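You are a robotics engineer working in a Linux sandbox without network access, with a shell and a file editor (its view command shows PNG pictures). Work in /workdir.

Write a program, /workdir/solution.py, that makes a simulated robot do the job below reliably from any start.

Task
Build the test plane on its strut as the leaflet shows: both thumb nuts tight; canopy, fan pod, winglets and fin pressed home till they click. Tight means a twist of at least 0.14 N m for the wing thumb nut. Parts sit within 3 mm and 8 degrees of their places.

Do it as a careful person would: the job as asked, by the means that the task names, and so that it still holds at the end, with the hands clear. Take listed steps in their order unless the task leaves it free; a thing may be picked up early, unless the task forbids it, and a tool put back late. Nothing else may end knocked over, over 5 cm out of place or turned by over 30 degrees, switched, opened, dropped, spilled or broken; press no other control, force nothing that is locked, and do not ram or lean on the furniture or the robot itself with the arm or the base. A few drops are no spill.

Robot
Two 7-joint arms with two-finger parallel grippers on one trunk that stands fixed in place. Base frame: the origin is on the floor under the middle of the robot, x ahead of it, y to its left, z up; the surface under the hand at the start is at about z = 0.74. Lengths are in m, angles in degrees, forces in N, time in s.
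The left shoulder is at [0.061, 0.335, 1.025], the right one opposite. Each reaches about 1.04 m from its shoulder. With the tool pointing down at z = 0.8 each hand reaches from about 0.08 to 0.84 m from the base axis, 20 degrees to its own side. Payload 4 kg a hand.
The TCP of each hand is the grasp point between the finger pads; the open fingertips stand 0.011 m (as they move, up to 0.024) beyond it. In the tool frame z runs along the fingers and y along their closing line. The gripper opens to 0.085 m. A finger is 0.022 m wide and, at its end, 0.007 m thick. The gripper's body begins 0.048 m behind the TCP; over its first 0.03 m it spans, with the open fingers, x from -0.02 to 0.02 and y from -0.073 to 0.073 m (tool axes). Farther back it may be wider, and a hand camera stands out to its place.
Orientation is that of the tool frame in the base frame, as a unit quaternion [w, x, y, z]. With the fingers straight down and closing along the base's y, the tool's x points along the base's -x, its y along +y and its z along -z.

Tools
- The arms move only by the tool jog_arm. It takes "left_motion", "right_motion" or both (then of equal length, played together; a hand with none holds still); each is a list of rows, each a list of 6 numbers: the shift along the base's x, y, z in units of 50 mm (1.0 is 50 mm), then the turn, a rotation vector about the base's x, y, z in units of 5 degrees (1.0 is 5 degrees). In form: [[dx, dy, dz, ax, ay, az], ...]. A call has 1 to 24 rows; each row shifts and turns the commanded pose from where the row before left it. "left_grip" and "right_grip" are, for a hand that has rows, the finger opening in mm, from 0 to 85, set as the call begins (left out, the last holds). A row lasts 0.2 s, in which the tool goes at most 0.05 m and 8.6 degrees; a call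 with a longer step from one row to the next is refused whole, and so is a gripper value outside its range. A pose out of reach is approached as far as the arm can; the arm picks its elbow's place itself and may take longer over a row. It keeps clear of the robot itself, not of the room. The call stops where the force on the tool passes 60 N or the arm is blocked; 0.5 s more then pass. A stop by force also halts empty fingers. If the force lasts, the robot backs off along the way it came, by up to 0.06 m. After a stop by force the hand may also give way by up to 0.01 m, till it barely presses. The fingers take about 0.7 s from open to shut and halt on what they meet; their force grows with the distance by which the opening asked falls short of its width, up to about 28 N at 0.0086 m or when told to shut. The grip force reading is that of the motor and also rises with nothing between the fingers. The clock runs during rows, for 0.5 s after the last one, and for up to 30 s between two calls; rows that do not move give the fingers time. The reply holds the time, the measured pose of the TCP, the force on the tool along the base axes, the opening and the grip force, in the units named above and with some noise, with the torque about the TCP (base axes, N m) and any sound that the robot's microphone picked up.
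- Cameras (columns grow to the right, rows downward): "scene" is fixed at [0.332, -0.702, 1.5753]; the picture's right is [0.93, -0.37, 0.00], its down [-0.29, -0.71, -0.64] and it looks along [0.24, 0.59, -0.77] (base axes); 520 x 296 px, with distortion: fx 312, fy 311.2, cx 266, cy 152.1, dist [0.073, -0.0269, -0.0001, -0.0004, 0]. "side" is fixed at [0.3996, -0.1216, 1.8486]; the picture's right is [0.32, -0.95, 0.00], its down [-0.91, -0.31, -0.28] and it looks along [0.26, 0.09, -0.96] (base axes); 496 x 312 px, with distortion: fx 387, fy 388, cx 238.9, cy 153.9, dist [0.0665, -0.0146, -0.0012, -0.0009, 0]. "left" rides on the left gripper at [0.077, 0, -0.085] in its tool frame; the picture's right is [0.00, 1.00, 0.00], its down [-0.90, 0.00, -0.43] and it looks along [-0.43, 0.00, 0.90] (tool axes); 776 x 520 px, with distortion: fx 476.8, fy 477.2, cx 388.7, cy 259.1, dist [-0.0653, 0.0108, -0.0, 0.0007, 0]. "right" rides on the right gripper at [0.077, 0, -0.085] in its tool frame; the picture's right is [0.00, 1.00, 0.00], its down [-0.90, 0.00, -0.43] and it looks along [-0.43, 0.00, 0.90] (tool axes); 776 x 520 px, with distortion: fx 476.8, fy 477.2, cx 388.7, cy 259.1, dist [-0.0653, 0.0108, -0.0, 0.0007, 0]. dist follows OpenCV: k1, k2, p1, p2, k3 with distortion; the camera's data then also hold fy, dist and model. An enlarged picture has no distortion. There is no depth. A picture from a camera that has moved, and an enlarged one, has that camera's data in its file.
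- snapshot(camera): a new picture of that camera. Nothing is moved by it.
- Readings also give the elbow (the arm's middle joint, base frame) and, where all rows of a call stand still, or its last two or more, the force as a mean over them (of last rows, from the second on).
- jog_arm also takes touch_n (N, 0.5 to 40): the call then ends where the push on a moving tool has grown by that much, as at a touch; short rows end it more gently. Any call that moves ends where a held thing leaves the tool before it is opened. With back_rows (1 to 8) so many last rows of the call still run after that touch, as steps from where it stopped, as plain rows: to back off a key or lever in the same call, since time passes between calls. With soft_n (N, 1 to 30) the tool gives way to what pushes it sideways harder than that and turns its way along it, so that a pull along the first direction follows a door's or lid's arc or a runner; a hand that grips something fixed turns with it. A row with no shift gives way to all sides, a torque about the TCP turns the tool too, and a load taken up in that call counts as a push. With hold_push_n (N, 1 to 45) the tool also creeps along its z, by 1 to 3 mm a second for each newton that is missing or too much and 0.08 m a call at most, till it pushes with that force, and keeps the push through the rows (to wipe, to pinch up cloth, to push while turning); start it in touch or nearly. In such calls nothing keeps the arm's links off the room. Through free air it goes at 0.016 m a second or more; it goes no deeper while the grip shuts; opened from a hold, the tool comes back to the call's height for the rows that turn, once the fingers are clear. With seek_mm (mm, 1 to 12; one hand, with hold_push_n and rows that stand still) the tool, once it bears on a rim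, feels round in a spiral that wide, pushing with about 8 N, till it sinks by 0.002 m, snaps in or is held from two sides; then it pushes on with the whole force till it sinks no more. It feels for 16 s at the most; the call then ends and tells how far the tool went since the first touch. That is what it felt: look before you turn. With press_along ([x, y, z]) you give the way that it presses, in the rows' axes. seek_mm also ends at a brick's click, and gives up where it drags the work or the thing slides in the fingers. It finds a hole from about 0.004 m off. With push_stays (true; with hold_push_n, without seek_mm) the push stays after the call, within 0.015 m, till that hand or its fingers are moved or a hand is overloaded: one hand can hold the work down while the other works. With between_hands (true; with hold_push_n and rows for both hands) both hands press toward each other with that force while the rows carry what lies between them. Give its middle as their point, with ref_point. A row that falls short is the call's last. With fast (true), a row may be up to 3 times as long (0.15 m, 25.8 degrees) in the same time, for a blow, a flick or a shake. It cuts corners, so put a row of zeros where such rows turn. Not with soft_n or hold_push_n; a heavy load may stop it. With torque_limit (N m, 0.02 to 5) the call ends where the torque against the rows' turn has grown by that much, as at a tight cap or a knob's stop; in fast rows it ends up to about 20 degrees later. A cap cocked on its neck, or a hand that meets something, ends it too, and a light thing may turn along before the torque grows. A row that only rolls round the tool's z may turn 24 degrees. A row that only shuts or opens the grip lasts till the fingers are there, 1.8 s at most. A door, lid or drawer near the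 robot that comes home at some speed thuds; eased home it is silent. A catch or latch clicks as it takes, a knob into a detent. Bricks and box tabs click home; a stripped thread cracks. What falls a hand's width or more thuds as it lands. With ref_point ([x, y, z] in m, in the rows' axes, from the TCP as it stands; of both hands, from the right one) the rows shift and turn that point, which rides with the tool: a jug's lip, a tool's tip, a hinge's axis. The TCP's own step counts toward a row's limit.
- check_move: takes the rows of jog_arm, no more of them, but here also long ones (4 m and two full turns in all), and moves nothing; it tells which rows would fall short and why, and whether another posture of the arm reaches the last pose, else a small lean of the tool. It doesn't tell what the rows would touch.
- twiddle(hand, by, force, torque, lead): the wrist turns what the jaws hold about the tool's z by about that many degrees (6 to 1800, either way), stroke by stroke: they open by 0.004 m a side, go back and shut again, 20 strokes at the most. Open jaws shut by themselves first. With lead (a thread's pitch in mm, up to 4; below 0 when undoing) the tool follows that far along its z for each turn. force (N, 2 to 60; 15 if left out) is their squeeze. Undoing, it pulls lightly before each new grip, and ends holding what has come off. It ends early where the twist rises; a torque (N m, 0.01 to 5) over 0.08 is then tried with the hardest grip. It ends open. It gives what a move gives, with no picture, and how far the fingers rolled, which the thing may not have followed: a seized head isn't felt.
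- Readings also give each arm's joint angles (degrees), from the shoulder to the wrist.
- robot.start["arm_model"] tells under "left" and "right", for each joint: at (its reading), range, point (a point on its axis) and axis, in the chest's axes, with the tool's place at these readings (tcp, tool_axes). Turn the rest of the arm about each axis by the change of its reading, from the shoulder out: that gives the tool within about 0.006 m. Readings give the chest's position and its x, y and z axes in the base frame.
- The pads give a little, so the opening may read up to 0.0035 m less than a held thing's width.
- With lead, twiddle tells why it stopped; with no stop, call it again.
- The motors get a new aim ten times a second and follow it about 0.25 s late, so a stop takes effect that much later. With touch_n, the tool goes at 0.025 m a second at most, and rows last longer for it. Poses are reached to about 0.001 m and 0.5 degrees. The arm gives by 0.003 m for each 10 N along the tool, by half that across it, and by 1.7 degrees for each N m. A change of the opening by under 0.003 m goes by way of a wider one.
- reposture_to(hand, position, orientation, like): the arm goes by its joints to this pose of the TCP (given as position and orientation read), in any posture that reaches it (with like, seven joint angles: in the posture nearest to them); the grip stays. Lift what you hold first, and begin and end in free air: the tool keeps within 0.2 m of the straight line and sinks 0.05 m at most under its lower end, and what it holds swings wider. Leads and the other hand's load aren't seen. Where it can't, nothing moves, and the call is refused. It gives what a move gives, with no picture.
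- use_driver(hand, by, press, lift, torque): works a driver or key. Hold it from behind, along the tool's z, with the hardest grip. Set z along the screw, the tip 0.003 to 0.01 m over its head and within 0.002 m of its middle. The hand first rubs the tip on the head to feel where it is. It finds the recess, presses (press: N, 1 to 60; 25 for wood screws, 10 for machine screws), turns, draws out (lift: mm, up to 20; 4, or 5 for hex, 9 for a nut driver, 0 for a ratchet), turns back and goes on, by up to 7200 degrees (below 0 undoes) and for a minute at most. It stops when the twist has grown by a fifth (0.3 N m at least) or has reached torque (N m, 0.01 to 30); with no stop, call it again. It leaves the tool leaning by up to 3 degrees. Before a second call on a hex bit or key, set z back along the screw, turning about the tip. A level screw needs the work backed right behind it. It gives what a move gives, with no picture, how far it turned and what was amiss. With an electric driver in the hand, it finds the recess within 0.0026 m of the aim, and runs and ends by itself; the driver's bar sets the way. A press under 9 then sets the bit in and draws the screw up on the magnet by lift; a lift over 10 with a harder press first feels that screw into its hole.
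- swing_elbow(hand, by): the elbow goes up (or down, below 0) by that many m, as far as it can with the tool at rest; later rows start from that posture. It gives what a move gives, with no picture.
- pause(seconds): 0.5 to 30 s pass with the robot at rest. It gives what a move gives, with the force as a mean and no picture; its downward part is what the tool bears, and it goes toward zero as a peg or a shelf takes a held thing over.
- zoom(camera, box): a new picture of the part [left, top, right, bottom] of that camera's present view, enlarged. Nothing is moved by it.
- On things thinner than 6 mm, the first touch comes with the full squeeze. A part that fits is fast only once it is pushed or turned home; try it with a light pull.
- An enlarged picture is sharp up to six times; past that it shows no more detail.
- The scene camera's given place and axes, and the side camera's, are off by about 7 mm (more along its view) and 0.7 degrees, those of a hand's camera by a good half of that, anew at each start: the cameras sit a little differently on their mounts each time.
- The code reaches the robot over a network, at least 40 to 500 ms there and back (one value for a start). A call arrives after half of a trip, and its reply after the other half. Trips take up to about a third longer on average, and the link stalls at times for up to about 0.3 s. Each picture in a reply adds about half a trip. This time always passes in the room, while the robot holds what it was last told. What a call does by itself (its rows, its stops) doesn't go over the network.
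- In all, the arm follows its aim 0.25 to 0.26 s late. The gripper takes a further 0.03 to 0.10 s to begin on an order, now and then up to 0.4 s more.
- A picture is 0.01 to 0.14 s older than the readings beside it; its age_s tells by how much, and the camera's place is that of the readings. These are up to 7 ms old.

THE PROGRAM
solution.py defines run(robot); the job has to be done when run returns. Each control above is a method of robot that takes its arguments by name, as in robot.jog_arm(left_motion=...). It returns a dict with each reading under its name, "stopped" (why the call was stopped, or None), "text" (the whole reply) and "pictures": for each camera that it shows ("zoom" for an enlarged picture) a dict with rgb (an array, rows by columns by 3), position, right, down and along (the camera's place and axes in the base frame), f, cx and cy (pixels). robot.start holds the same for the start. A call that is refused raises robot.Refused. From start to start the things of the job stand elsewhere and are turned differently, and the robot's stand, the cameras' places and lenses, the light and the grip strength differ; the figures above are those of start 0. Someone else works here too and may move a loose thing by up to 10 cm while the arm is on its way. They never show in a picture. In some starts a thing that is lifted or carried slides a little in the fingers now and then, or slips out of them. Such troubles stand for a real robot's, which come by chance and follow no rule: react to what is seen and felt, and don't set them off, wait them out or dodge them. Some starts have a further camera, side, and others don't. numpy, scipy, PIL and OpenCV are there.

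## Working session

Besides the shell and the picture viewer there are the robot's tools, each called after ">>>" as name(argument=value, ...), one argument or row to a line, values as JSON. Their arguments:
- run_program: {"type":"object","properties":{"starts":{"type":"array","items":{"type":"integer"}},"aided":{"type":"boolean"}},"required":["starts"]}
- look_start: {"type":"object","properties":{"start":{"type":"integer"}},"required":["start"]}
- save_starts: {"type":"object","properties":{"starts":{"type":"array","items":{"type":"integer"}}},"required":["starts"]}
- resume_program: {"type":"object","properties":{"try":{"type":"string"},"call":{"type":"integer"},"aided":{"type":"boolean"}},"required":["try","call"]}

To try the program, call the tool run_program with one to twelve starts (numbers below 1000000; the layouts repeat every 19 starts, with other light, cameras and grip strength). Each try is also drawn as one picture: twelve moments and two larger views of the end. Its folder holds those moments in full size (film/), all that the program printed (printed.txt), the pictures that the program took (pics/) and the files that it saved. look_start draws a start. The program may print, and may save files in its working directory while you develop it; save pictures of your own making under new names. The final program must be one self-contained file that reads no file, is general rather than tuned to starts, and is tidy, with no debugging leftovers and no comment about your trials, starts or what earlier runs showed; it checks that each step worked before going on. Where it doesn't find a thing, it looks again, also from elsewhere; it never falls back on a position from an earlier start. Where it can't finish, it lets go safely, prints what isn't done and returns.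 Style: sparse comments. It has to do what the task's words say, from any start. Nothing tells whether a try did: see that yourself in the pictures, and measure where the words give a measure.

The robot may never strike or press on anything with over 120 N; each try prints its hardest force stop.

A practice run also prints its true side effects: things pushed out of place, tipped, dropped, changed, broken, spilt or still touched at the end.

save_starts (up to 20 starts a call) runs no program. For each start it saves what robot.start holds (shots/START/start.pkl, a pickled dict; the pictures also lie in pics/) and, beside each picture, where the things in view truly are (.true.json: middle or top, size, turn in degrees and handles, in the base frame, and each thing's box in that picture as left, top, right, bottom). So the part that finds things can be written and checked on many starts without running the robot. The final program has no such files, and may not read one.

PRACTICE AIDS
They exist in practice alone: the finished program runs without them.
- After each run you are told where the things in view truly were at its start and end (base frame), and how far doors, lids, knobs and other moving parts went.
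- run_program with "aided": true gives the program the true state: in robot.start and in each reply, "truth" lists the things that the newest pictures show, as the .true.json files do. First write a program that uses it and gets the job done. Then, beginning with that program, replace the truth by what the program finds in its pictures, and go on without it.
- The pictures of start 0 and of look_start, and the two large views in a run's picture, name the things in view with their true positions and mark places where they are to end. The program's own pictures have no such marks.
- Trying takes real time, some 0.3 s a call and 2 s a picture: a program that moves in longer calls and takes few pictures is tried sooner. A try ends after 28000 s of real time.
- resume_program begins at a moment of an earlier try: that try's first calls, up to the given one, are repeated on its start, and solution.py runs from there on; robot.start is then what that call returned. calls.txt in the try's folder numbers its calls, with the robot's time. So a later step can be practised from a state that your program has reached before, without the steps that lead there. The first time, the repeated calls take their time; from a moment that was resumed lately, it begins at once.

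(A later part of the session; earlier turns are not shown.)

>>> run_program(
  starts=[65,68,69,70,71,73],
  aided=true,
)

```text
start 65: the program ran to its end; ended at 1227 s after 574 calls; force stops 0; side effects: none; picture: runs/037_start65/film.png
truly, at the start (base frame, m): nose weight middle [0.861, -0.191, 0.751], turned 38.0 degrees; flight battery middle [0.444, -0.424, 0.755], turned 86.0 degrees; receiver middle [0.546, -0.383, 0.755], turned 44.0 degrees; tail servo middle [0.453, -0.109, 0.755], turned -81.0 degrees; tail servo middle [0.646, -0.42, 0.755], turned 66.0 degrees; main wing middle [0.718, 0.181, 0.76], turned 1.0 degrees; tailplane middle [0.573, 0.364, 0.75], turned -98.0 degrees; aerial middle [0.715, -0.235, 0.776], turned -90.0 degrees; canopy middle [0.451, 0.16, 0.752], turned 180.0 degrees; fan pod middle [0.398, -0.126, 0.763], turned -107.0 degrees; tail fin middle [0.585, -0.237, 0.779], turned -90.0 degrees; wing thumb nut middle [0.505, -0.122, 0.746], turned 107.0 degrees; wing thumb nut middle [0.485, 0.096, 0.746], turned 96.0 degrees; winglet middle [0.63, -0.238, 0.77], turned -90.0 degrees; winglet middle [0.673, -0.238, 0.77], turned -90.0 degrees; leaflet middle [0.879, 0.091, 0.873], turned -86.0 degrees
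truly, at the end (base frame, m): nose weight middle [0.625, 0.167, 0.824], turned 90.0 degrees; flight battery middle [0.625, 0.132, 0.821], turned 90.0 degrees; receiver middle [0.625, 0.099, 0.821], turned 91.0 degrees; tail servo middle [0.625, -0.052, 0.82], turned -90.0 degrees; tail servo middle [0.625, -0.015, 0.82], turned -90.0 degrees; main wing middle [0.625, 0.04, 0.831], turned -90.0 degrees; tailplane middle [0.625, -0.139, 0.822], turned -90.0 degrees; aerial middle [0.625, -0.076, 0.838], turned -90.0 degrees; canopy middle [0.625, 0.133, 0.832], turned -89.0 degrees; fan pod middle [0.625, 0.042, 0.857], turned -90.0 degrees; tail fin middle [0.625, -0.142, 0.847], turned -90.0 degrees; wing thumb nut middle [0.663, 0.044, 0.835], turned 161.0 degrees; wing thumb nut middle [0.587, 0.044, 0.835], turned -175.0 degrees; winglet middle [0.766, 0.037, 0.843], turned -90.0 degrees; winglet middle [0.484, 0.036, 0.843], turned -90.0 degrees; leaflet middle [0.879, 0.091, 0.873], turned -86.0 degrees
The test plane is built.
sim time 1226.3 calls 574 pictures 100 cpu 89

start 68: the program ran to its end; ended at 1337 s after 508 calls; force stops 0; side effects: none; picture: runs/037_start68/film.png
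truly, at the start (base frame, m): nose weight middle [0.502, -0.304, 0.751], turned -117.0 degrees; flight battery middle [0.68, -0.348, 0.755], turned -94.0 degrees; receiver middle [0.493, -0.39, 0.755], turned 32.0 degrees; tail servo middle [0.682, -0.17, 0.755], turned -152.0 degrees; tail servo middle [0.542, -0.41, 0.755], turned -148.0 degrees; main wing middle [0.72, 0.022, 0.752], turned -170.0 degrees; tailplane middle [0.625, 0.38, 0.751], turned -124.0 degrees; aerial middle [0.715, -0.235, 0.776], turned -90.0 degrees; canopy middle [0.532, 0.133, 0.752], turned 105.0 degrees; fan pod middle [0.553, -0.027, 0.763], turned -4.0 degrees; tail fin middle [0.585, -0.237, 0.779], turned -90.0 degrees; wing thumb nut middle [0.401, 0.161, 0.746], turned -21.0 degrees; wing thumb nut middle [0.41, -0.241, 0.746], turned -129.0 degrees; winglet middle [0.63, -0.238, 0.77], turned -90.0 degrees; winglet middle [0.673, -0.238, 0.77], turned -90.0 degrees
truly, at the end (base frame, m): nose weight middle [0.625, 0.167, 0.824], turned 90.0 degrees; flight battery middle [0.625, 0.132, 0.821], turned 90.0 degrees; receiver middle [0.625, 0.099, 0.821], turned 91.0 degrees; tail servo middle [0.625, -0.051, 0.82], turned -90.0 degrees; tail servo middle [0.625, -0.015, 0.82], turned -90.0 degrees; main wing middle [0.626, 0.04, 0.831], turned -90.0 degrees; tailplane middle [0.625, -0.139, 0.822], turned -90.0 degrees; aerial middle [0.625, -0.076, 0.838], turned -66.0 degrees; canopy middle [0.625, 0.133, 0.832], turned -90.0 degrees; fan pod middle [0.626, 0.042, 0.857], turned -90.0 degrees; tail fin middle [0.625, -0.142, 0.847], turned -90.0 degrees; wing thumb nut middle [0.587, 0.044, 0.835], turned 50.0 degrees; wing thumb nut middle [0.663, 0.044, 0.835],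 turned -124.0 degrees; winglet middle [0.485, 0.037, 0.843], turned -90.0 degrees; winglet middle [0.767, 0.037, 0.844], turned -90.0 degrees; leaflet middle [0.906, -0.089, 0.873], turned -89.0 degrees
The test plane is built.
sim time 1336.1 calls 508 pictures 83 cpu 59

start 69: the program ran to its end; ended at 1019 s after 428 calls; force stops 0; side effects: none; picture: runs/037_start69/film.png
truly, at the start (base frame, m): nose weight middle [0.751, 0.014, 0.751], turned -134.0 degrees; flight battery middle [0.72, -0.385, 0.755], turned 9.0 degrees; receiver middle [0.512, -0.333, 0.755], turned -108.0 degrees; tail servo middle [0.407, -0.143, 0.755], turned 21.0 degrees; tail servo middle [0.57, -0.125, 0.755], turned 44.0 degrees; main wing middle [0.552, 0.099, 0.752], turned -144.0 degrees; tailplane middle [0.734, 0.435, 0.754], turned -90.0 degrees; aerial middle [0.765, -0.185, 0.776], turned -90.0 degrees; canopy middle [0.6, 0.513, 0.752], turned -168.0 degrees; fan pod middle [0.472, -0.22, 0.763], turned -55.0 degrees; tail fin middle [0.635, -0.187, 0.779], turned -90.0 degrees; wing thumb nut middle [0.606, -0.279, 0.746], turned -73.0 degrees; wing thumb nut middle [0.565, -0.075, 0.746], turned -157.0 degrees; winglet middle [0.68, -0.188, 0.77], turned -90.0 degrees; winglet middle [0.723, -0.188, 0.77], turned -90.0 degrees
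truly, at the end (base frame, m): nose weight middle [0.675, 0.217, 0.824], turned -90.0 degrees; flight battery middle [0.675, 0.183, 0.821], turned 90.0 degrees; receiver middle [0.675, 0.149, 0.821], turned -91.0 degrees; tail servo middle [0.675, -0.002, 0.82], turned -90.0 degrees; tail servo middle [0.675, 0.035, 0.82], turned -90.0 degrees; main wing middle [0.675, 0.09, 0.831], turned -90.0 degrees; tailplane middle [0.675, -0.089, 0.822], turned -90.0 degrees; aerial middle [0.675, -0.027, 0.838], turned -91.0 degrees; canopy middle [0.675, 0.183, 0.832], turned -90.0 degrees; fan pod middle [0.675, 0.092, 0.857], turned -90.0 degrees; tail fin middle [0.675, -0.092, 0.847], turned -90.0 degrees; wing thumb nut middle [0.713, 0.094, 0.835], turned 158.0 degrees; wing thumb nut middle [0.637, 0.094, 0.835], turned -105.0 degrees; winglet middle [0.816, 0.085, 0.843], turned -90.0 degrees; winglet middle [0.534, 0.087, 0.843], turned -90.0 degrees; leaflet middle [0.954, 0.08, 0.873], turned -90.0 degrees
The test plane is built.
sim time 1018.0 calls 428 pictures 66 cpu 40

start 70: the program ran to its end; ended at 1035 s after 444 calls; force stops 0; side effects: none; picture: runs/037_start70/film.png
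truly, at the start (base frame, m): nose weight middle [0.681, -0.236, 0.751], turned 41.0 degrees; flight battery middle [0.685, -0.414, 0.755], turned 36.0 degrees; receiver middle [0.488, -0.432, 0.755], turned -127.0 degrees; tail servo middle [0.77, -0.09, 0.755], turned 22.0 degrees; tail servo middle [0.816, -0.404, 0.755], turned 132.0 degrees; main wing middle [0.625, 0.205, 0.766], turned -90.0 degrees; tailplane middle [0.712, 0.318, 0.742], turned -115.0 degrees; aerial middle [0.715, -0.335, 0.776], turned -90.0 degrees; canopy middle [0.524, 0.044, 0.752], turned -23.0 degrees; fan pod middle [0.444, -0.307, 0.763], turned -147.0 degrees; tail fin middle [0.585, -0.337, 0.779], turned -90.0 degrees; wing thumb nut middle [0.537, -0.039, 0.746], turned 20.0 degrees; wing thumb nut middle [0.411, 0.018, 0.746], turned -180.0 degrees; winglet middle [0.63, -0.338, 0.77], turned -90.0 degrees; winglet middle [0.673, -0.338, 0.77], turned -90.0 degrees
truly, at the end (base frame, m): nose weight middle [0.625, 0.067, 0.824], turned 90.0 degrees; flight battery middle [0.625, 0.033, 0.821], turned 90.0 degrees; receiver middle [0.625, -0.001, 0.821], turned -90.0 degrees; tail servo middle [0.625, -0.116, 0.82], turned -90.0 degrees; tail servo middle [0.625, -0.151, 0.82], turned -90.0 degrees; main wing middle [0.625, -0.06, 0.831], turned -90.0 degrees; tailplane middle [0.625, -0.239, 0.822], turned -90.0 degrees; aerial middle [0.625, -0.177, 0.838], turned -90.0 degrees; canopy middle [0.625, 0.033, 0.832], turned -90.0 degrees; fan pod middle [0.625, -0.058, 0.857], turned -90.0 degrees; tail fin middle [0.625, -0.242, 0.847], turned -90.0 degrees; wing thumb nut middle [0.587, -0.056, 0.835], turned 96.0 degrees; wing thumb nut middle [0.663, -0.056,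 0.835], turned -151.0 degrees; winglet middle [0.484, -0.064, 0.843], turned -90.0 degrees; winglet middle [0.766, -0.063, 0.843], turned -90.0 degrees; leaflet middle [0.908, -0.075, 0.873], turned -92.0 degrees
The test plane is built.
sim time 1033.8 calls 444 pictures 70 cpu 49

start 71: the program ran to its end; ended at 913 s after 413 calls; force stops 0; side effects: none; picture: runs/037_start71/film.png
truly, at the start (base frame, m): nose weight middle [0.394, -0.085, 0.751], turned 179.0 degrees; flight battery middle [0.655, -0.162, 0.755], turned -84.0 degrees; receiver middle [0.558, -0.177, 0.755], turned 93.0 degrees; tail servo middle [0.763, -0.244, 0.755], turned -36.0 degrees; tail servo middle [0.43, -0.482, 0.755], turned -143.0 degrees; main wing middle [0.563, 0.273, 0.765], turned 81.0 degrees; tailplane middle [0.608, 0.409, 0.742], turned -67.0 degrees; aerial middle [0.715, -0.285, 0.776], turned -90.0 degrees; canopy middle [0.478, -0.015, 0.752], turned 171.0 degrees; fan pod middle [0.774, -0.32, 0.763], turned 33.0 degrees; tail fin middle [0.585, -0.287, 0.779], turned -90.0 degrees; wing thumb nut middle [0.762, -0.12, 0.746], turned -95.0 degrees; wing thumb nut middle [0.526, -0.096, 0.746], turned 71.0 degrees; winglet middle [0.63, -0.289, 0.77], turned -90.0 degrees; winglet middle [0.673, -0.289, 0.77], turned -90.0 degrees
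truly, at the end (base frame, m): nose weight middle [0.625, 0.117, 0.824], turned -90.0 degrees; flight battery middle [0.625, 0.083, 0.821], turned -89.0 degrees; receiver middle [0.625, 0.049, 0.821], turned 90.0 degrees; tail servo middle [0.625, -0.102, 0.82], turned -90.0 degrees; tail servo middle [0.625, -0.066, 0.82], turned -90.0 degrees; main wing middle [0.625, -0.01, 0.831], turned -90.0 degrees; tailplane middle [0.625, -0.19, 0.822], turned -90.0 degrees; aerial middle [0.625, -0.127, 0.838], turned -66.0 degrees; canopy middle [0.625, 0.083, 0.832], turned -90.0 degrees; fan pod middle [0.625, -0.008, 0.857], turned -90.0 degrees; tail fin middle [0.625, -0.192, 0.847], turned -90.0 degrees; wing thumb nut middle [0.663, -0.006, 0.835], turned -111.0 degrees; wing thumb nut middle [0.587, -0.006, 0.835], turned 138.0 degrees; winglet middle [0.484, -0.012, 0.843], turned -91.0 degrees; winglet middle [0.766, -0.014, 0.843], turned -90.0 degrees; leaflet middle [0.911, -0.01, 0.873], turned -91.0 degrees
The test plane is built.
sim time 913.2 calls 413 pictures 69 cpu 42

start 73: the program ran to its end; ended at 1042 s after 444 calls; force stops 0; side effects: none; picture: runs/037_start73/film.png
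truly, at the start (base frame, m): nose weight middle [0.611, -0.345, 0.751], turned 109.0 degrees; flight battery middle [0.673, -0.382, 0.755], turned -29.0 degrees; receiver middle [0.428, -0.286, 0.755], turned 159.0 degrees; tail servo middle [0.604, -0.454, 0.755], turned 58.0 degrees; tail servo middle [0.708, -0.133, 0.755], turned 145.0 degrees; main wing middle [0.675, 0.255, 0.766], turned -90.0 degrees; tailplane middle [0.576, 0.375, 0.742], turned -61.0 degrees; aerial middle [0.765, -0.285, 0.776], turned -90.0 degrees; canopy middle [0.552, 0.151, 0.752], turned -135.0 degrees; fan pod middle [0.767, -0.02, 0.763], turned 30.0 degrees; tail fin middle [0.635, -0.287, 0.779], turned -90.0 degrees; wing thumb nut middle [0.513, 0.024, 0.746], turned 171.0 degrees; wing thumb nut middle [0.52, -0.173, 0.746], turned 0.0 degrees; winglet middle [0.68, -0.288, 0.77], turned -90.0 degrees; winglet middle [0.723, -0.288, 0.77], turned -90.0 degrees
truly, at the end (base frame, m): nose weight middle [0.675, 0.117, 0.824], turned 90.0 degrees; flight battery middle [0.675, 0.082, 0.821], turned -89.0 degrees; receiver middle [0.675, 0.049, 0.821], turned -90.0 degrees; tail servo middle [0.675, -0.065, 0.82], turned -90.0 degrees; tail servo middle [0.675, -0.101, 0.82], turned -90.0 degrees; main wing middle [0.675, -0.009, 0.831], turned -90.0 degrees; tailplane middle [0.675, -0.19, 0.822], turned -90.0 degrees; aerial middle [0.675, -0.127, 0.838], turned -89.0 degrees; canopy middle [0.675, 0.083, 0.832], turned -90.0 degrees; fan pod middle [0.675, -0.007, 0.857], turned -90.0 degrees; tail fin middle [0.675, -0.192, 0.847], turned -90.0 degrees; wing thumb nut middle [0.713, -0.006, 0.835], turned -162.0 degrees; wing thumb nut middle [0.637, -0.006, 0.835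], turned 66.0 degrees; winglet middle [0.816, -0.012, 0.843], turned -90.0 degrees; winglet middle [0.534, -0.013, 0.843], turned -90.0 degrees; leaflet middle [0.946, 0.03, 0.873], turned -91.0 degrees
The test plane is built.
sim time 1042.0 calls 444 pictures 72 cpu 55
```

```bash
cd /workdir; for s in 65 68 69 70 71 73; do echo "--- $s"; grep -n '!!\|relay\|PRESS\|FOUND\|DRAG\|TOP' runs/037_start$s/log.txt | cut -c1-190; done
```

```text
--- 65
108:!! TROUBLE the fingers missed the battery
109:!! step the fingers missed the battery
126:== FOUND battery [ 491.  -480.7  754.9] up [0. 0. 1.] tilt 0 score 0.82 alike 0.98 5.3s true ([0.491, -0.48, 0.755], 98.0, 0)
192:!! TROUBLE the servo lies otherwise than planned
193:!! step the servo lies otherwise than planned
296:== MOVE tailplane left relay w37 sqFalse tilt 19/19 cost 3.3 from [573.8 365.4 748.6] [ 82.4 -22.8  -0.1] to [379.1   0.  747.9] [-180.   -22.8   -0.1]
308:!! TROUBLE the fingers missed the tailplane
309:!! step the fingers missed the tailplane
333:== MOVE tailplane left relay w40 sqFalse tilt 0/0 cost 2.0 from [573.6 359.  740.7] [69.6 -0.   0. ] to [380.  -0. 740.] [150.  -0.   0.]
345:!! TROUBLE a part slipped out of the fingers
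346:!! step a part slipped out of the fingers
369:== FOUND tailplane [574.4 360.2 743. ] up [0. 0. 1.] tilt 0 score 0.91 alike 0.95 4.8s true ([0.574, 0.36, 0.742], -109.0, 0)
383:== MOVE tailplane left relay w40 sqFalse tilt 0/0 cost 2.0 from [574.2 360.2 740.8] [70.9 -0.   0. ] to [380.  -0. 740.] [120.  -0.   0.]
421:== FOUND tailplane [380.1  -0.5 743.1] up [ 0. -0.  1.] tilt 0 score 0.93 alike 0.96 5.6s true ([0.38, 0.0, 0.742], -58.0, 0)
486:!! TROUBLE a part slipped out of the fingers
487:!! step a part slipped out of the fingers
533:== FOUND wing [715.8 182.1 759.8] up [-0.02 -0.06  1.  ] tilt 4 score 0.64 alike 0.96 16.8s true ([0.716, 0.182, 0.76], -2.0, 3)
557:   hold wing !! SLID [0.2 0.1 5.6] [ 0.2 -0.   0. ] true ([-0.4, 0.1, 7.4], 0, 0)
--- 68
237:!! TROUBLE a part slipped out of the fingers
238:!! step a part slipped out of the fingers
257:== FOUND canopy [536.  221.4 751.8] up [ 0.  0. -1.] tilt 180 score 0.69 alike 0.69 5.9s true ([0.536, 0.221, 0.752], -58.0, 180)
297:== MOVE canopy left relay w38 sqTrue tilt 45/70 cost 2.1 from [535.9 221.2 763.6] [122.2   0.  180. ] to [369.  -94.8 785.7] [ 30. -65.   0.]
340:== FOUND canopy [386.3 -85.6 751.3] up [-0. -0.  1.] tilt 0 score 0.92 alike 0.93 5.1s true ([0.386, -0.086, 0.752], -150.0, 0)
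421:== MOVE fan pod right relay w30 sqTrue tilt 5/5 cost 0.2 from [552.8 -27.3 740.2] [176.6   0.    0. ] to [419.4 -60.  740. ] [0. 0. 0.]
671:   hold winglet !! SLID [0.1 0.5 2.4] [0.3 0.4 0.1] true ([-1.0, 0.0, 4.6], 0, 0)
--- 69
93:== MOVE battery right relay w23 sqTrue tilt 0/0 cost 0.3 from [ 721.1 -384.8  740. ] [ 8.5 -0.   0. ] to [440.  40. 740.] [0. 0. 0.]
131:   hold battery !! SLID [ 0.3 -0.6  4.9] [-0.  -3.6 -0. ] true ([1.7, -0.2, 3.8], 1, 0)
--- 70
79:!! TROUBLE the fingers missed the nose weight
80:!! step the fingers missed the nose weight
96:== FOUND nose weight [ 750.3 -261.4  752.2] up [-0.01 -0.01  1.  ] tilt 1 score 0.91 alike 0.77 4.4s true ([0.751, -0.261, 0.751], 45.0, 0)
329:== MOVE thumb nut right relay w20 sqTrue tilt 0/0 cost 0.0 from [536.2 -39.8 740. ] [-0.  0.  0.] to [400. -80. 740.] [0. 0. 0.]
--- 71
92:== MOVE battery right relay w44 sqTrue tilt 15/15 cost 2.1 from [ 654.4 -163.4  740. ] [95.4  0.   0. ] to [480. 100. 740.] [30.  0.  0.]
143:== MOVE receiver right relay w14 sqTrue tilt 0/0 cost 0.5 from [ 556.4 -178.1  740. ] [91.8  0.   0. ] to [500. 100. 740.] [0. 0. 0.]
314:   hold tailplane !! SLID [-0.3  1.3  1.5] [-0.   0.4  0. ] true ([0.7, 0.3, 1.7], 0, 0)
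355:   hold wing !! SLID [-2.4 -0.4  3.7] [ 0.1 -0.3 -0.1] true ([-0.8, 0.3, 3.1], 0, 0)
--- 73
185:== MOVE servo right relay w11 sqFalse tilt 14/14 cost 4.3 from [ 707.6 -133.5  740.1] [-34.5  -0.    0. ] to [460. -80. 740.] [60.  0. -0.]
248:!! TROUBLE the fingers missed the canopy
249:!! step the fingers missed the canopy
267:== FOUND canopy [493.8 133.1 751.4] up [-0.  0.  1.] tilt 0 score 0.80 alike 0.88 4.8s true ([0.494, 0.133, 0.752], -126.0, 0)
348:== MOVE fan pod right relay w35 sqFalse tilt 10/10 cost 1.3 from [767.6 -19.4 740.1] [-149.6   -0.     0. ] to [419.5 -40.  740. ] [-0. -0.  0.]
```

```bash
cd /workdir && grep -n 'MOVE winglet' runs/037_start68/log.txt; sed -n '/MOVE winglet/,/MOVE fan pod/p' runs/037_start68/log.txt | cut -c1-230 | head -90
```

```text
657:== MOVE winglet right mount w22 sqTrue tilt 25/25 cost 1.7 from [ 673.2 -235.2  751.7] [89.9  0.  -0. ] to [767.2  39.1 824.9] [89.8  0.3  0.1]
680:== MOVE winglet right mount w4 sqTrue tilt 0/0 cost 0.6 from [ 629.7 -235.2  751.7] [89.9  0.  -0. ] to [484.8  40.1 825.2] [89.8  0.3  0.1]
== MOVE winglet right mount w22 sqTrue tilt 25/25 cost 1.7 from [ 673.2 -235.2  751.7] [89.9  0.  -0. ] to [767.2  39.1 824.9] [89.8  0.3  0.1]
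#432 t1173 jog_ l motion=12 -> [ 298.8  329.3 1053. ] tilt0 F [0.3, -0.3, -0.2] w29.6 J [ 39. -13.]
#433 t1177 repo l  -> [ 300.6  330.2 1054.4] tilt0 F [0.5, -0.4, 0.3] w29.6 J [1. 0.]
#434 t1180 jog_ r motion=9 grip=36.0 -> [ 657.  -277.7  968.1] tilt25 F [-0.2, 0.9, -0.1] w35.6 J [ 0. 16.]
#435 t1182 jog_ r motion=5 -> [ 658.5 -278.8  854.8] tilt25 F [-0.2, 0.3, -0.5] w35.6 J [-2. 24.]
#436 picture v436 zoom
   fit check winglet score 0.98 n176 moved [-1.1  0.1 -0. ] [-0.   0.  -0.1]
   alike 0.94 398
#437 t1186 jog_ r touch_n=4 motion=9 -> [ 669.2 -255.8  797.6] tilt25 F [-0.4, -0.2, -0.9] w35.6 J [-4. 25.]
#438 t1188 jog_ r touch_n=4 motion=2 -> [ 669.5 -253.8  792.5] tilt25 F [-0.1, 0.0, 0.6] w35.6 J [-4. 25.]
#439 t1190 jog_ r motion=3 grip=0.0 -> [ 669.4 -253.6  793.2] tilt25 F [1.3, 1.8, 2.7] w21.2 J [-4. 25.]
#440 t1194 jog_ r motion=15 -> [753.4  18.2 970.2] tilt25 F [0.5, -0.1, -0.2] w18.8 J [  4. -20.]
#441 t1196 jog_ r motion=4 -> [765.1  23.2 892. ] tilt25 F [0.1, 0.4, 0.3] w18.8 J [  3. -16.]
#442 picture v442 zoom
   hold winglet !! SLID [0.1 0.5 2.4] [0.3 0.4 0.1] true ([-1.0, 0.0, 4.6], 0, 0)
   fit aligned wing score 0.69 n127 moved [ 0.4 -0.1  0. ] [ 0.  -0.  -0.1]
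#443 t1198 jog_ r touch_n=8 motion=2 -> [763.9  22.2 878.3] tilt24 F [0.3, 0.2, -0.1] w18.8 J [  3. -16.]
#444 t1200 jog_ r touch_n=4 motion=6 -> [763.6  21.2 870.6] tilt24 F [-0.5, -0.8, -7.1] w18.8 J [  3. -16.] heard: snap stopped in row 5 (right hand): TOUCH; 
#445 t1202 jog_ r hold_push_n=2 press_along=[-0.0, -0.01, -1.0] motion=6 -> [764.   21.7 872.5] tilt24 F [0.1, -0.5, -0.6] w18.8 J [  3. -16.]
#446 t1204 jog_ r motion=1 grip=30.0 -> [764.4  22.9 874.6] tilt25 F [0.0, -0.7, -0.5] w30.6 J [  2. -16.]
#447 t1206 jog_ r motion=6 -> [752.2  -2.9 941.1] tilt25 F [0.4, -0.1, -0.1] w30.6 J [  2. -15.]
== DONE winglet
-- state 447
== MOVE winglet right mount w4 sqTrue tilt 0/0 cost 0.6 from [ 629.7 -235.2  751.7] [89.9  0.  -0. ] to [484.8  40.1 825.2] [89.8  0.3  0.1]
#448 t1210 jog_ r motion=13 grip=12.0 -> [ 629.8 -239.5  971.5] tilt0 F [0.6, 0.1, -0.2] w11.7 J [-5. 79.]
#449 t1211 repo r  -> [ 629.8 -240.2  970.3] tilt0 F [0.9, -0.2, 0.5] w11.7 J [-2. 80.]
#450 t1213 jog_ r motion=5 -> [ 630.  -240.2  862.4] tilt0 F [1.3, -0.6, 0.8] w11.7 J [-2. 80.]
#451 picture v451 zoom
   fit check winglet score 0.93 n148 moved [-0.9 -0.5  0. ] [-0. -0.  0.]
   alike 0.92 245
#452 t1218 jog_ r touch_n=4 motion=9 -> [ 629.2 -242.1  796. ] tilt0 F [0.1, 0.2, 0.2] w11.7 J [-1. 80.]
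#453 t1220 jog_ r touch_n=4 motion=2 -> [ 629.6 -241.6  791.1] tilt0 F [-0.4, -0.2, -0.3] w11.7 J [-1. 81.]
#454 t1222 jog_ r motion=3 grip=0.0 -> [ 629.6 -241.6  791.2] tilt0 F [0.0, 0.8, -0.2] w4.2 J [-1. 81.]
#455 t1226 jog_ r motion=15 -> [484.4  34.8 969.7] tilt1 F [0.0, -0.1, 0.3] w4.2 J [-3. 48.]
#456 t1227 jog_ r motion=4 -> [483.5  33.5 890.8] tilt0 F [-0.2, 0.0, 0.2] w4.2 J [-4. 47.]
#457 picture v457 zoom
   hold winglet  [-0.1 -0.2 -0. ] [ 0.  0. -0.] true ([0.9, 0.5, 0.4], 0, 1)
   fit aligned wing score 0.64 n221 moved [ 0.3 -0.1 -0.1] [ 0. -0. -0.]
#458 t1230 jog_ r touch_n=8 motion=2 -> [484.   34.3 873.9] tilt0 F [0.5, 0.1, 0.0] w4.2 J [-4. 47.]
#459 t1232 jog_ r touch_n=4 motion=6 -> [484.7  34.1 864.4] tilt0 F [1.1, 0.2, -0.3] w4.2 J [-4. 47.] heard: snap stopped in row 6 (right hand): TOUCH; 
#460 t1234 jog_ r motion=1 grip=12.0 -> [484.5  34.4 864.8] tilt0 F [-0.1, -0.4, -0.7] w11.9 J [-4. 47.]
#461 t1236 jog_ r motion=6 -> [484.3  34.4 935. ] tilt0 F [0.7, 0.4, 0.2] w11.9 J [-4. 47.]
== DONE winglet
-- state 461
== MOVE fan pod right mount w30 sqTrue tilt 0/0 cost 0.0 from [420.  -60.2 740. ] [-0.1 -0.  -0. ] to [626.   41.6 832.8] [89.8  0.3  0.1]
```

>>> run_program(
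  starts=[74,75,76,77,78,79,80,81],
  aided=true,
)

```text
start 74: the program ran to its end; ended at 1092 s after 456 calls; force stops 0; side effects: none; picture: runs/038_start74/film.png
truly, at the start (base frame, m): nose weight middle [0.694, -0.369, 0.751], turned -149.0 degrees; flight battery middle [0.528, -0.073, 0.755], turned 49.0 degrees; receiver middle [0.528, -0.141, 0.755], turned 14.0 degrees; tail servo middle [0.567, -0.381, 0.755], turned -66.0 degrees; tail servo middle [0.827, -0.335, 0.755], turned 112.0 degrees; main wing middle [0.731, 0.143, 0.752], turned 6.0 degrees; tailplane middle [0.809, 0.341, 0.742], turned -103.0 degrees; aerial middle [0.765, -0.285, 0.776], turned -90.0 degrees; canopy middle [0.576, 0.099, 0.752], turned 96.0 degrees; fan pod middle [0.757, -0.447, 0.763], turned -8.0 degrees; tail fin middle [0.635, -0.287, 0.779], turned -90.0 degrees; wing thumb nut middle [0.58, -0.164, 0.746], turned -17.0 degrees; wing thumb nut middle [0.434, -0.401, 0.746], turned 23.0 degrees; winglet middle [0.68, -0.288, 0.77], turned -90.0 degrees; winglet middle [0.723, -0.288, 0.77], turned -90.0 degrees; sensor board middle [0.6, -0.715, 0.761], turned -90.0 degrees
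truly, at the end (base frame, m): nose weight middle [0.675, 0.117, 0.824], turned 90.0 degrees; flight battery middle [0.675, 0.083, 0.821], turned 90.0 degrees; receiver middle [0.675, 0.049, 0.821], turned 89.0 degrees; tail servo middle [0.675, -0.066, 0.82], turned -90.0 degrees; tail servo middle [0.675, -0.102, 0.82], turned -90.0 degrees; main wing middle [0.675, -0.01, 0.831], turned -90.0 degrees; tailplane middle [0.675, -0.19, 0.822], turned -90.0 degrees; aerial middle [0.675, -0.127, 0.838], turned -90.0 degrees; canopy middle [0.675, 0.083, 0.832], turned -90.0 degrees; fan pod middle [0.675, -0.008, 0.857], turned -90.0 degrees; tail fin middle [0.675, -0.192, 0.847], turned -90.0 degrees; wing thumb nut middle [0.637, -0.006, 0.835], turned 57.0 degrees; wing thumb nut middle [0.713, -0.006, 0.835], turned 16.0 degrees; winglet middle [0.816, -0.013, 0.843], turned -90.0 degrees; winglet middle [0.534, -0.014, 0.843], turned -90.0 degrees; leaflet middle [0.953, 0.063, 0.873], turned -95.0 degrees
The test plane is built.
sim time 1091.1 calls 456 pictures 79 cpu 64

start 75: the program ran to its end; ended at 938 s after 430 calls; force stops 0; side effects: none; picture: runs/038_start75/film.png
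truly, at the start (base frame, m): nose weight middle [0.754, -0.451, 0.751], turned 10.0 degrees; flight battery middle [0.717, -0.118, 0.755], turned 86.0 degrees; receiver middle [0.549, -0.014, 0.755], turned -127.0 degrees; tail servo middle [0.551, -0.325, 0.755], turned -54.0 degrees; tail servo middle [0.395, -0.128, 0.755], turned 149.0 degrees; main wing middle [0.625, 0.305, 0.766], turned -90.0 degrees; tailplane middle [0.621, 0.403, 0.756], turned -85.0 degrees; aerial middle [0.715, -0.235, 0.776], turned -90.0 degrees; canopy middle [0.529, -0.113, 0.752], turned 2.0 degrees; fan pod middle [0.711, -0.189, 0.763], turned -77.0 degrees; tail fin middle [0.585, -0.237, 0.779], turned -90.0 degrees; wing thumb nut middle [0.696, 0.078, 0.746], turned 134.0 degrees; wing thumb nut middle [0.734, -0.362, 0.746], turned 33.0 degrees; winglet middle [0.63, -0.238, 0.77], turned -90.0 degrees; winglet middle [0.673, -0.238, 0.77], turned -90.0 degrees
truly, at the end (base frame, m): nose weight middle [0.625, 0.167, 0.824], turned 90.0 degrees; flight battery middle [0.625, 0.133, 0.821], turned 90.0 degrees; receiver middle [0.625, 0.099, 0.821], turned -90.0 degrees; tail servo middle [0.625, -0.015, 0.82], turned -90.0 degrees; tail servo middle [0.625, -0.051, 0.82], turned -90.0 degrees; main wing middle [0.625, 0.041, 0.831], turned -90.0 degrees; tailplane middle [0.625, -0.14, 0.822], turned -90.0 degrees; aerial middle [0.625, -0.076, 0.838], turned -90.0 degrees; canopy middle [0.625, 0.133, 0.832], turned -90.0 degrees; fan pod middle [0.625, 0.043, 0.857], turned -90.0 degrees; tail fin middle [0.625, -0.142, 0.847], turned -90.0 degrees; wing thumb nut middle [0.663, 0.044, 0.835], turned 45.0 degrees; wing thumb nut middle [0.587, 0.044, 0.835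], turned 95.0 degrees; winglet middle [0.484, 0.038, 0.843], turned -90.0 degrees; winglet middle [0.766, 0.036, 0.843], turned -90.0 degrees; leaflet middle [0.89, -0.01, 0.873], turned -83.0 degrees
The test plane is built.
sim time 937.6 calls 430 pictures 70 cpu 51

start 76: the program ran to its end; ended at 1114 s after 465 calls; force stops 0; side effects: none; picture: runs/038_start76/film.png
truly, at the start (base frame, m): nose weight middle [0.581, -0.482, 0.751], turned 27.0 degrees; flight battery middle [0.765, -0.431, 0.755], turned -153.0 degrees; receiver middle [0.858, -0.317, 0.755], turned -164.0 degrees; tail servo middle [0.728, -0.216, 0.755], turned 81.0 degrees; tail servo middle [0.529, -0.204, 0.755], turned -107.0 degrees; main wing middle [0.518, 0.138, 0.752], turned -100.0 degrees; tailplane middle [0.559, 0.302, 0.742], turned -66.0 degrees; aerial middle [0.765, -0.285, 0.776], turned -90.0 degrees; canopy middle [0.795, 0.069, 0.752], turned -122.0 degrees; fan pod middle [0.726, -0.134, 0.763], turned 46.0 degrees; tail fin middle [0.635, -0.287, 0.779], turned -90.0 degrees; wing thumb nut middle [0.589, 0.039, 0.746], turned 69.0 degrees; wing thumb nut middle [0.566, -0.365, 0.746], turned -115.0 degrees; winglet middle [0.68, -0.288, 0.77], turned -90.0 degrees; winglet middle [0.723, -0.288, 0.77], turned -90.0 degrees
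truly, at the end (base frame, m): nose weight middle [0.675, 0.117, 0.824], turned 90.0 degrees; flight battery middle [0.675, 0.083, 0.821], turned -89.0 degrees; receiver middle [0.675, 0.049, 0.821], turned -90.0 degrees; tail servo middle [0.675, -0.102, 0.82], turned -90.0 degrees; tail servo middle [0.675, -0.066, 0.82], turned -90.0 degrees; main wing middle [0.675, -0.01, 0.831], turned -90.0 degrees; tailplane middle [0.675, -0.19, 0.822], turned -90.0 degrees; aerial middle [0.675, -0.127, 0.838], turned -89.0 degrees; canopy middle [0.675, 0.083, 0.832], turned -90.0 degrees; fan pod middle [0.675, -0.008, 0.857], turned -90.0 degrees; tail fin middle [0.675, -0.192, 0.847], turned -90.0 degrees; wing thumb nut middle [0.713, -0.006, 0.835], turned 116.0 degrees; wing thumb nut middle [0.637, -0.006, 0.835], turned -43.0 degrees; winglet middle [0.816, -0.014, 0.843], turned -90.0 degrees; winglet middle [0.534, -0.013, 0.843], turned -90.0 degrees; leaflet middle [0.963, -0.044, 0.873], turned -89.0 degrees
The test plane is built.
sim time 1113.5 calls 465 pictures 76 cpu 58

start 77: the program ran to its end; ended at 1016 s after 476 calls; force stops 0; side effects: none; picture: runs/038_start77/film.png
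truly, at the start (base frame, m): nose weight middle [0.53, -0.336, 0.751], turned 60.0 degrees; flight battery middle [0.462, -0.227, 0.755], turned -44.0 degrees; receiver middle [0.716, -0.1, 0.755], turned -128.0 degrees; tail servo middle [0.602, -0.431, 0.755], turned -155.0 degrees; tail servo middle [0.554, -0.138, 0.755], turned -46.0 degrees; main wing middle [0.719, 0.249, 0.766], turned -84.0 degrees; tailplane middle [0.67, 0.387, 0.742], turned -82.0 degrees; aerial middle [0.765, -0.285, 0.776], turned -90.0 degrees; canopy middle [0.543, 0.079, 0.752], turned 126.0 degrees; fan pod middle [0.586, -0.056, 0.763], turned 32.0 degrees; tail fin middle [0.635, -0.287, 0.779], turned -90.0 degrees; wing thumb nut middle [0.76, -0.164, 0.746], turned 28.0 degrees; wing thumb nut middle [0.778, -0.031, 0.746], turned 43.0 degrees; winglet middle [0.68, -0.289, 0.77], turned -90.0 degrees; winglet middle [0.723, -0.289, 0.77], turned -90.0 degrees
truly, at the end (base frame, m): nose weight middle [0.675, 0.116, 0.824], turned 90.0 degrees; flight battery middle [0.675, 0.082, 0.821], turned -90.0 degrees; receiver middle [0.675, 0.049, 0.821], turned -90.0 degrees; tail servo middle [0.675, -0.066, 0.82], turned -90.0 degrees; tail servo middle [0.675, -0.102, 0.82], turned -90.0 degrees; main wing middle [0.675, -0.01, 0.831], turned -90.0 degrees; tailplane middle [0.675, -0.19, 0.822], turned -90.0 degrees; aerial middle [0.675, -0.127, 0.838], turned -90.0 degrees; canopy middle [0.675, 0.083, 0.832], turned -90.0 degrees; fan pod middle [0.675, -0.008, 0.857], turned -91.0 degrees; tail fin middle [0.675, -0.192, 0.847], turned -90.0 degrees; wing thumb nut middle [0.713, -0.006, 0.835], turned -33.0 degrees; wing thumb nut middle [0.637, -0.006, 0.835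], turned 101.0 degrees; winglet middle [0.816, -0.014, 0.843], turned -90.0 degrees; winglet middle [0.534, -0.012, 0.843], turned -90.0 degrees; leaflet middle [0.953, -0.057, 0.873], turned -95.0 degrees
The test plane is built.
sim time 1015.9 calls 476 pictures 79 cpu 62

start 78: the program ran to its end; ended at 1291 s after 556 calls; force stops 0; side effects: none; picture: runs/038_start78/film.png
truly, at the start (base frame, m): nose weight middle [0.757, 0.115, 0.751], turned -5.0 degrees; flight battery middle [0.601, 0.069, 0.755], turned -9.0 degrees; receiver middle [0.727, 0.057, 0.755], turned 129.0 degrees; tail servo middle [0.356, 0.083, 0.755], turned -99.0 degrees; tail servo middle [0.498, 0.296, 0.755], turned -128.0 degrees; main wing middle [0.471, 0.498, 0.752], turned 127.0 degrees; tailplane middle [0.667, 0.772, 0.753], turned -64.0 degrees; aerial middle [0.715, 0.165, 0.776], turned -90.0 degrees; canopy middle [0.7, 0.556, 0.752], turned -87.0 degrees; fan pod middle [0.512, -0.006, 0.763], turned -36.0 degrees; tail fin middle [0.585, 0.163, 0.779], turned -90.0 degrees; wing thumb nut middle [0.727, 0.275, 0.746], turned 143.0 degrees; winglet middle [0.63, 0.162, 0.77], turned -90.0 degrees; winglet middle [0.673, 0.162, 0.77], turned -90.0 degrees; scanner base middle [0.6, -0.48, 0.767], turned -90.0 degrees; sensor board middle [0.55, -0.265, 0.761], turned -90.0 degrees
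truly, at the end (base frame, m): nose weight middle [0.624, 0.567, 0.824], turned -90.0 degrees; flight battery middle [0.625, 0.533, 0.821], turned -90.0 degrees; receiver middle [0.625, 0.499, 0.821], turned 90.0 degrees; tail servo middle [0.625, 0.348, 0.82], turned -89.0 degrees; tail servo middle [0.624, 0.384, 0.82], turned -90.0 degrees; main wing middle [0.626, 0.441, 0.831], turned -90.0 degrees; tailplane middle [0.625, 0.26, 0.822], turned -90.0 degrees; aerial middle [0.625, 0.323, 0.838], turned -90.0 degrees; canopy middle [0.625, 0.533, 0.832], turned -90.0 degrees; fan pod middle [0.626, 0.443, 0.857], turned -90.0 degrees; tail fin middle [0.625, 0.258, 0.847], turned -90.0 degrees; wing thumb nut middle [0.587, 0.444, 0.835], turned -118.0 degrees; wing thumb nut middle [0.663, 0.444, 0.835], turned -130.0 degrees; winglet middle [0.485, 0.436, 0.843], turned -90.0 degrees; winglet middle [0.767, 0.438, 0.843], turned -90.0 degrees; leaflet middle [0.904, 0.43, 0.873], turned -90.0 degrees
The test plane is built.
sim time 1290.7 calls 556 pictures 95 cpu 75

start 79: the program ran to its end; ended at 949 s after 463 calls; force stops 0; side effects: none; picture: runs/038_start79/film.png
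truly, at the start (base frame, m): nose weight middle [0.555, -0.209, 0.751], turned -5.0 degrees; flight battery middle [0.524, -0.057, 0.755], turned -173.0 degrees; receiver middle [0.458, -0.477, 0.755], turned 34.0 degrees; tail servo middle [0.556, -0.111, 0.755], turned -76.0 degrees; tail servo middle [0.516, -0.212, 0.755], turned -111.0 degrees; main wing middle [0.625, 0.255, 0.766], turned -90.0 degrees; tailplane middle [0.533, 0.373, 0.742], turned -60.0 degrees; aerial middle [0.715, -0.285, 0.776], turned -90.0 degrees; canopy middle [0.461, 0.089, 0.752], turned 19.0 degrees; fan pod middle [0.713, -0.498, 0.763], turned -30.0 degrees; tail fin middle [0.585, -0.287, 0.779], turned -90.0 degrees; wing thumb nut middle [0.516, 0.024, 0.746], turned 139.0 degrees; wing thumb nut middle [0.628, -0.381, 0.746], turned 120.0 degrees; winglet middle [0.63, -0.288, 0.77], turned -90.0 degrees; winglet middle [0.673, -0.288, 0.77], turned -90.0 degrees; leaflet middle [0.859, -0.107, 0.873], turned -84.0 degrees
truly, at the end (base frame, m): nose weight middle [0.625, 0.117, 0.824], turned -90.0 degrees; flight battery middle [0.625, 0.083, 0.821], turned -90.0 degrees; tail servo middle [0.625, -0.101, 0.82], turned -90.0 degrees; tail servo middle [0.625, -0.065, 0.82], turned -90.0 degrees; main wing middle [0.625, -0.009, 0.831], turned -90.0 degrees; tailplane middle [0.625, -0.19, 0.822], turned -90.0 degrees; aerial middle [0.625, -0.127, 0.838], turned -90.0 degrees; canopy middle [0.625, 0.083, 0.832], turned -90.0 degrees; fan pod middle [0.625, -0.007, 0.857], turned -90.0 degrees; tail fin middle [0.625, -0.192, 0.847], turned -90.0 degrees; wing thumb nut middle [0.587, -0.006, 0.835], turned -176.0 degrees; wing thumb nut middle [0.663, -0.006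, 0.835], turned 100.0 degrees; winglet middle [0.484, -0.013, 0.843], turned -90.0 degrees; winglet middle [0.766, -0.012, 0.843], turned -90.0 degrees; leaflet middle [0.859, -0.107, 0.873], turned -84.0 degrees
The test plane is built.
sim time 948.8 calls 463 pictures 74 cpu 56

start 80: the program ran to its end; ended at 1262 s after 591 calls; force stops 0; side effects: none; picture: runs/038_start80/film.png
truly, at the start (base frame, m): nose weight middle [0.446, -0.179, 0.751], turned 57.0 degrees; flight battery middle [0.49, -0.522, 0.755], turned 28.0 degrees; receiver middle [0.7, -0.283, 0.755], turned -97.0 degrees; tail servo middle [0.817, -0.436, 0.755], turned 69.0 degrees; tail servo middle [0.483, -0.239, 0.755], turned 88.0 degrees; main wing middle [0.625, 0.155, 0.766], turned -90.0 degrees; tailplane middle [0.674, 0.285, 0.742], turned -89.0 degrees; aerial middle [0.715, -0.385, 0.776], turned -90.0 degrees; canopy middle [0.44, 0.038, 0.752], turned -39.0 degrees; fan pod middle [0.523, -0.055, 0.763], turned -112.0 degrees; tail fin middle [0.585, -0.387, 0.779], turned -90.0 degrees; wing thumb nut middle [0.537, -0.124, 0.746], turned -143.0 degrees; wing thumb nut middle [0.714, -0.005, 0.746], turned 172.0 degrees; winglet middle [0.63, -0.388, 0.77], turned -90.0 degrees; winglet middle [0.673, -0.388, 0.77], turned -90.0 degrees
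truly, at the end (base frame, m): nose weight middle [0.625, 0.017, 0.824], turned 90.0 degrees; flight battery middle [0.625, -0.018, 0.821], turned 90.0 degrees; receiver middle [0.625, -0.052, 0.821], turned 90.0 degrees; tail servo middle [0.625, -0.201, 0.82], turned -90.0 degrees; tail servo middle [0.625, -0.165, 0.82], turned -90.0 degrees; main wing middle [0.625, -0.109, 0.831], turned -90.0 degrees; tailplane middle [0.625, -0.29, 0.822], turned -90.0 degrees; aerial middle [0.715, -0.385, 0.776], turned -90.0 degrees; canopy middle [0.625, -0.017, 0.832], turned -90.0 degrees; fan pod middle [0.581, -0.068, 0.76], turned -82.0 degrees; tail fin middle [0.585, -0.387, 0.779], turned -90.0 degrees; wing thumb nut middle [0.587, -0.106, 0.835], turned -72.0 degrees; wing thumb nut middle [0.663, -0.106, 0.835], turned 159.0 degrees; winglet middle [0.484, -0.113, 0.843], turned -90.0 degrees; winglet middle [0.766, -0.113, 0.843], turned -90.0 degrees; leaflet middle [0.879, -0.14, 0.873], turned -91.0 degrees
stopped on purpose
sim time 1261.5 calls 591 pictures 103 cpu 158

start 81: the program ran to its end; ended at 1037 s after 480 calls; force stops 0; side effects: none; picture: runs/038_start81/film.png
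truly, at the start (base frame, m): nose weight middle [0.707, -0.116, 0.751], turned 133.0 degrees; flight battery middle [0.748, -0.025, 0.755], turned -73.0 degrees; receiver middle [0.645, -0.126, 0.755], turned -30.0 degrees; tail servo middle [0.556, -0.325, 0.755], turned 93.0 degrees; tail servo middle [0.653, -0.315, 0.755], turned 83.0 degrees; main wing middle [0.542, 0.312, 0.761], turned 98.0 degrees; tailplane middle [0.562, 0.442, 0.742], turned -75.0 degrees; aerial middle [0.765, -0.185, 0.776], turned -90.0 degrees; canopy middle [0.576, -0.008, 0.752], turned 57.0 degrees; fan pod middle [0.498, -0.269, 0.763], turned -74.0 degrees; tail fin middle [0.635, -0.187, 0.779], turned -90.0 degrees; wing thumb nut middle [0.404, -0.169, 0.746], turned -173.0 degrees; wing thumb nut middle [0.719, 0.187, 0.746], turned 112.0 degrees; winglet middle [0.68, -0.188, 0.77], turned -90.0 degrees; winglet middle [0.723, -0.188, 0.77], turned -90.0 degrees
truly, at the end (base frame, m): nose weight middle [0.675, 0.217, 0.824], turned 90.0 degrees; flight battery middle [0.675, 0.183, 0.821], turned -90.0 degrees; receiver middle [0.675, 0.148, 0.821], turned -90.0 degrees; tail servo middle [0.675, 0.034, 0.82], turned -90.0 degrees; tail servo middle [0.675, -0.001, 0.82], turned -90.0 degrees; main wing middle [0.675, 0.09, 0.831], turned -90.0 degrees; tailplane middle [0.675, -0.089, 0.822], turned -90.0 degrees; aerial middle [0.675, -0.027, 0.838], turned -90.0 degrees; canopy middle [0.675, 0.183, 0.832], turned -90.0 degrees; fan pod middle [0.675, 0.092, 0.857], turned -90.0 degrees; tail fin middle [0.675, -0.092, 0.847], turned -90.0 degrees; wing thumb nut middle [0.637, 0.094, 0.835], turned -105.0 degrees; wing thumb nut middle [0.713, 0.094, 0.835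], turned -76.0 degrees; winglet middle [0.816, 0.087, 0.843], turned -90.0 degrees; winglet middle [0.534, 0.087, 0.843], turned -90.0 degrees; leaflet middle [0.935, 0.212, 0.873], turned -96.0 degrees
The test plane is built.
sim time 1036.9 calls 480 pictures 73 cpu 45
```

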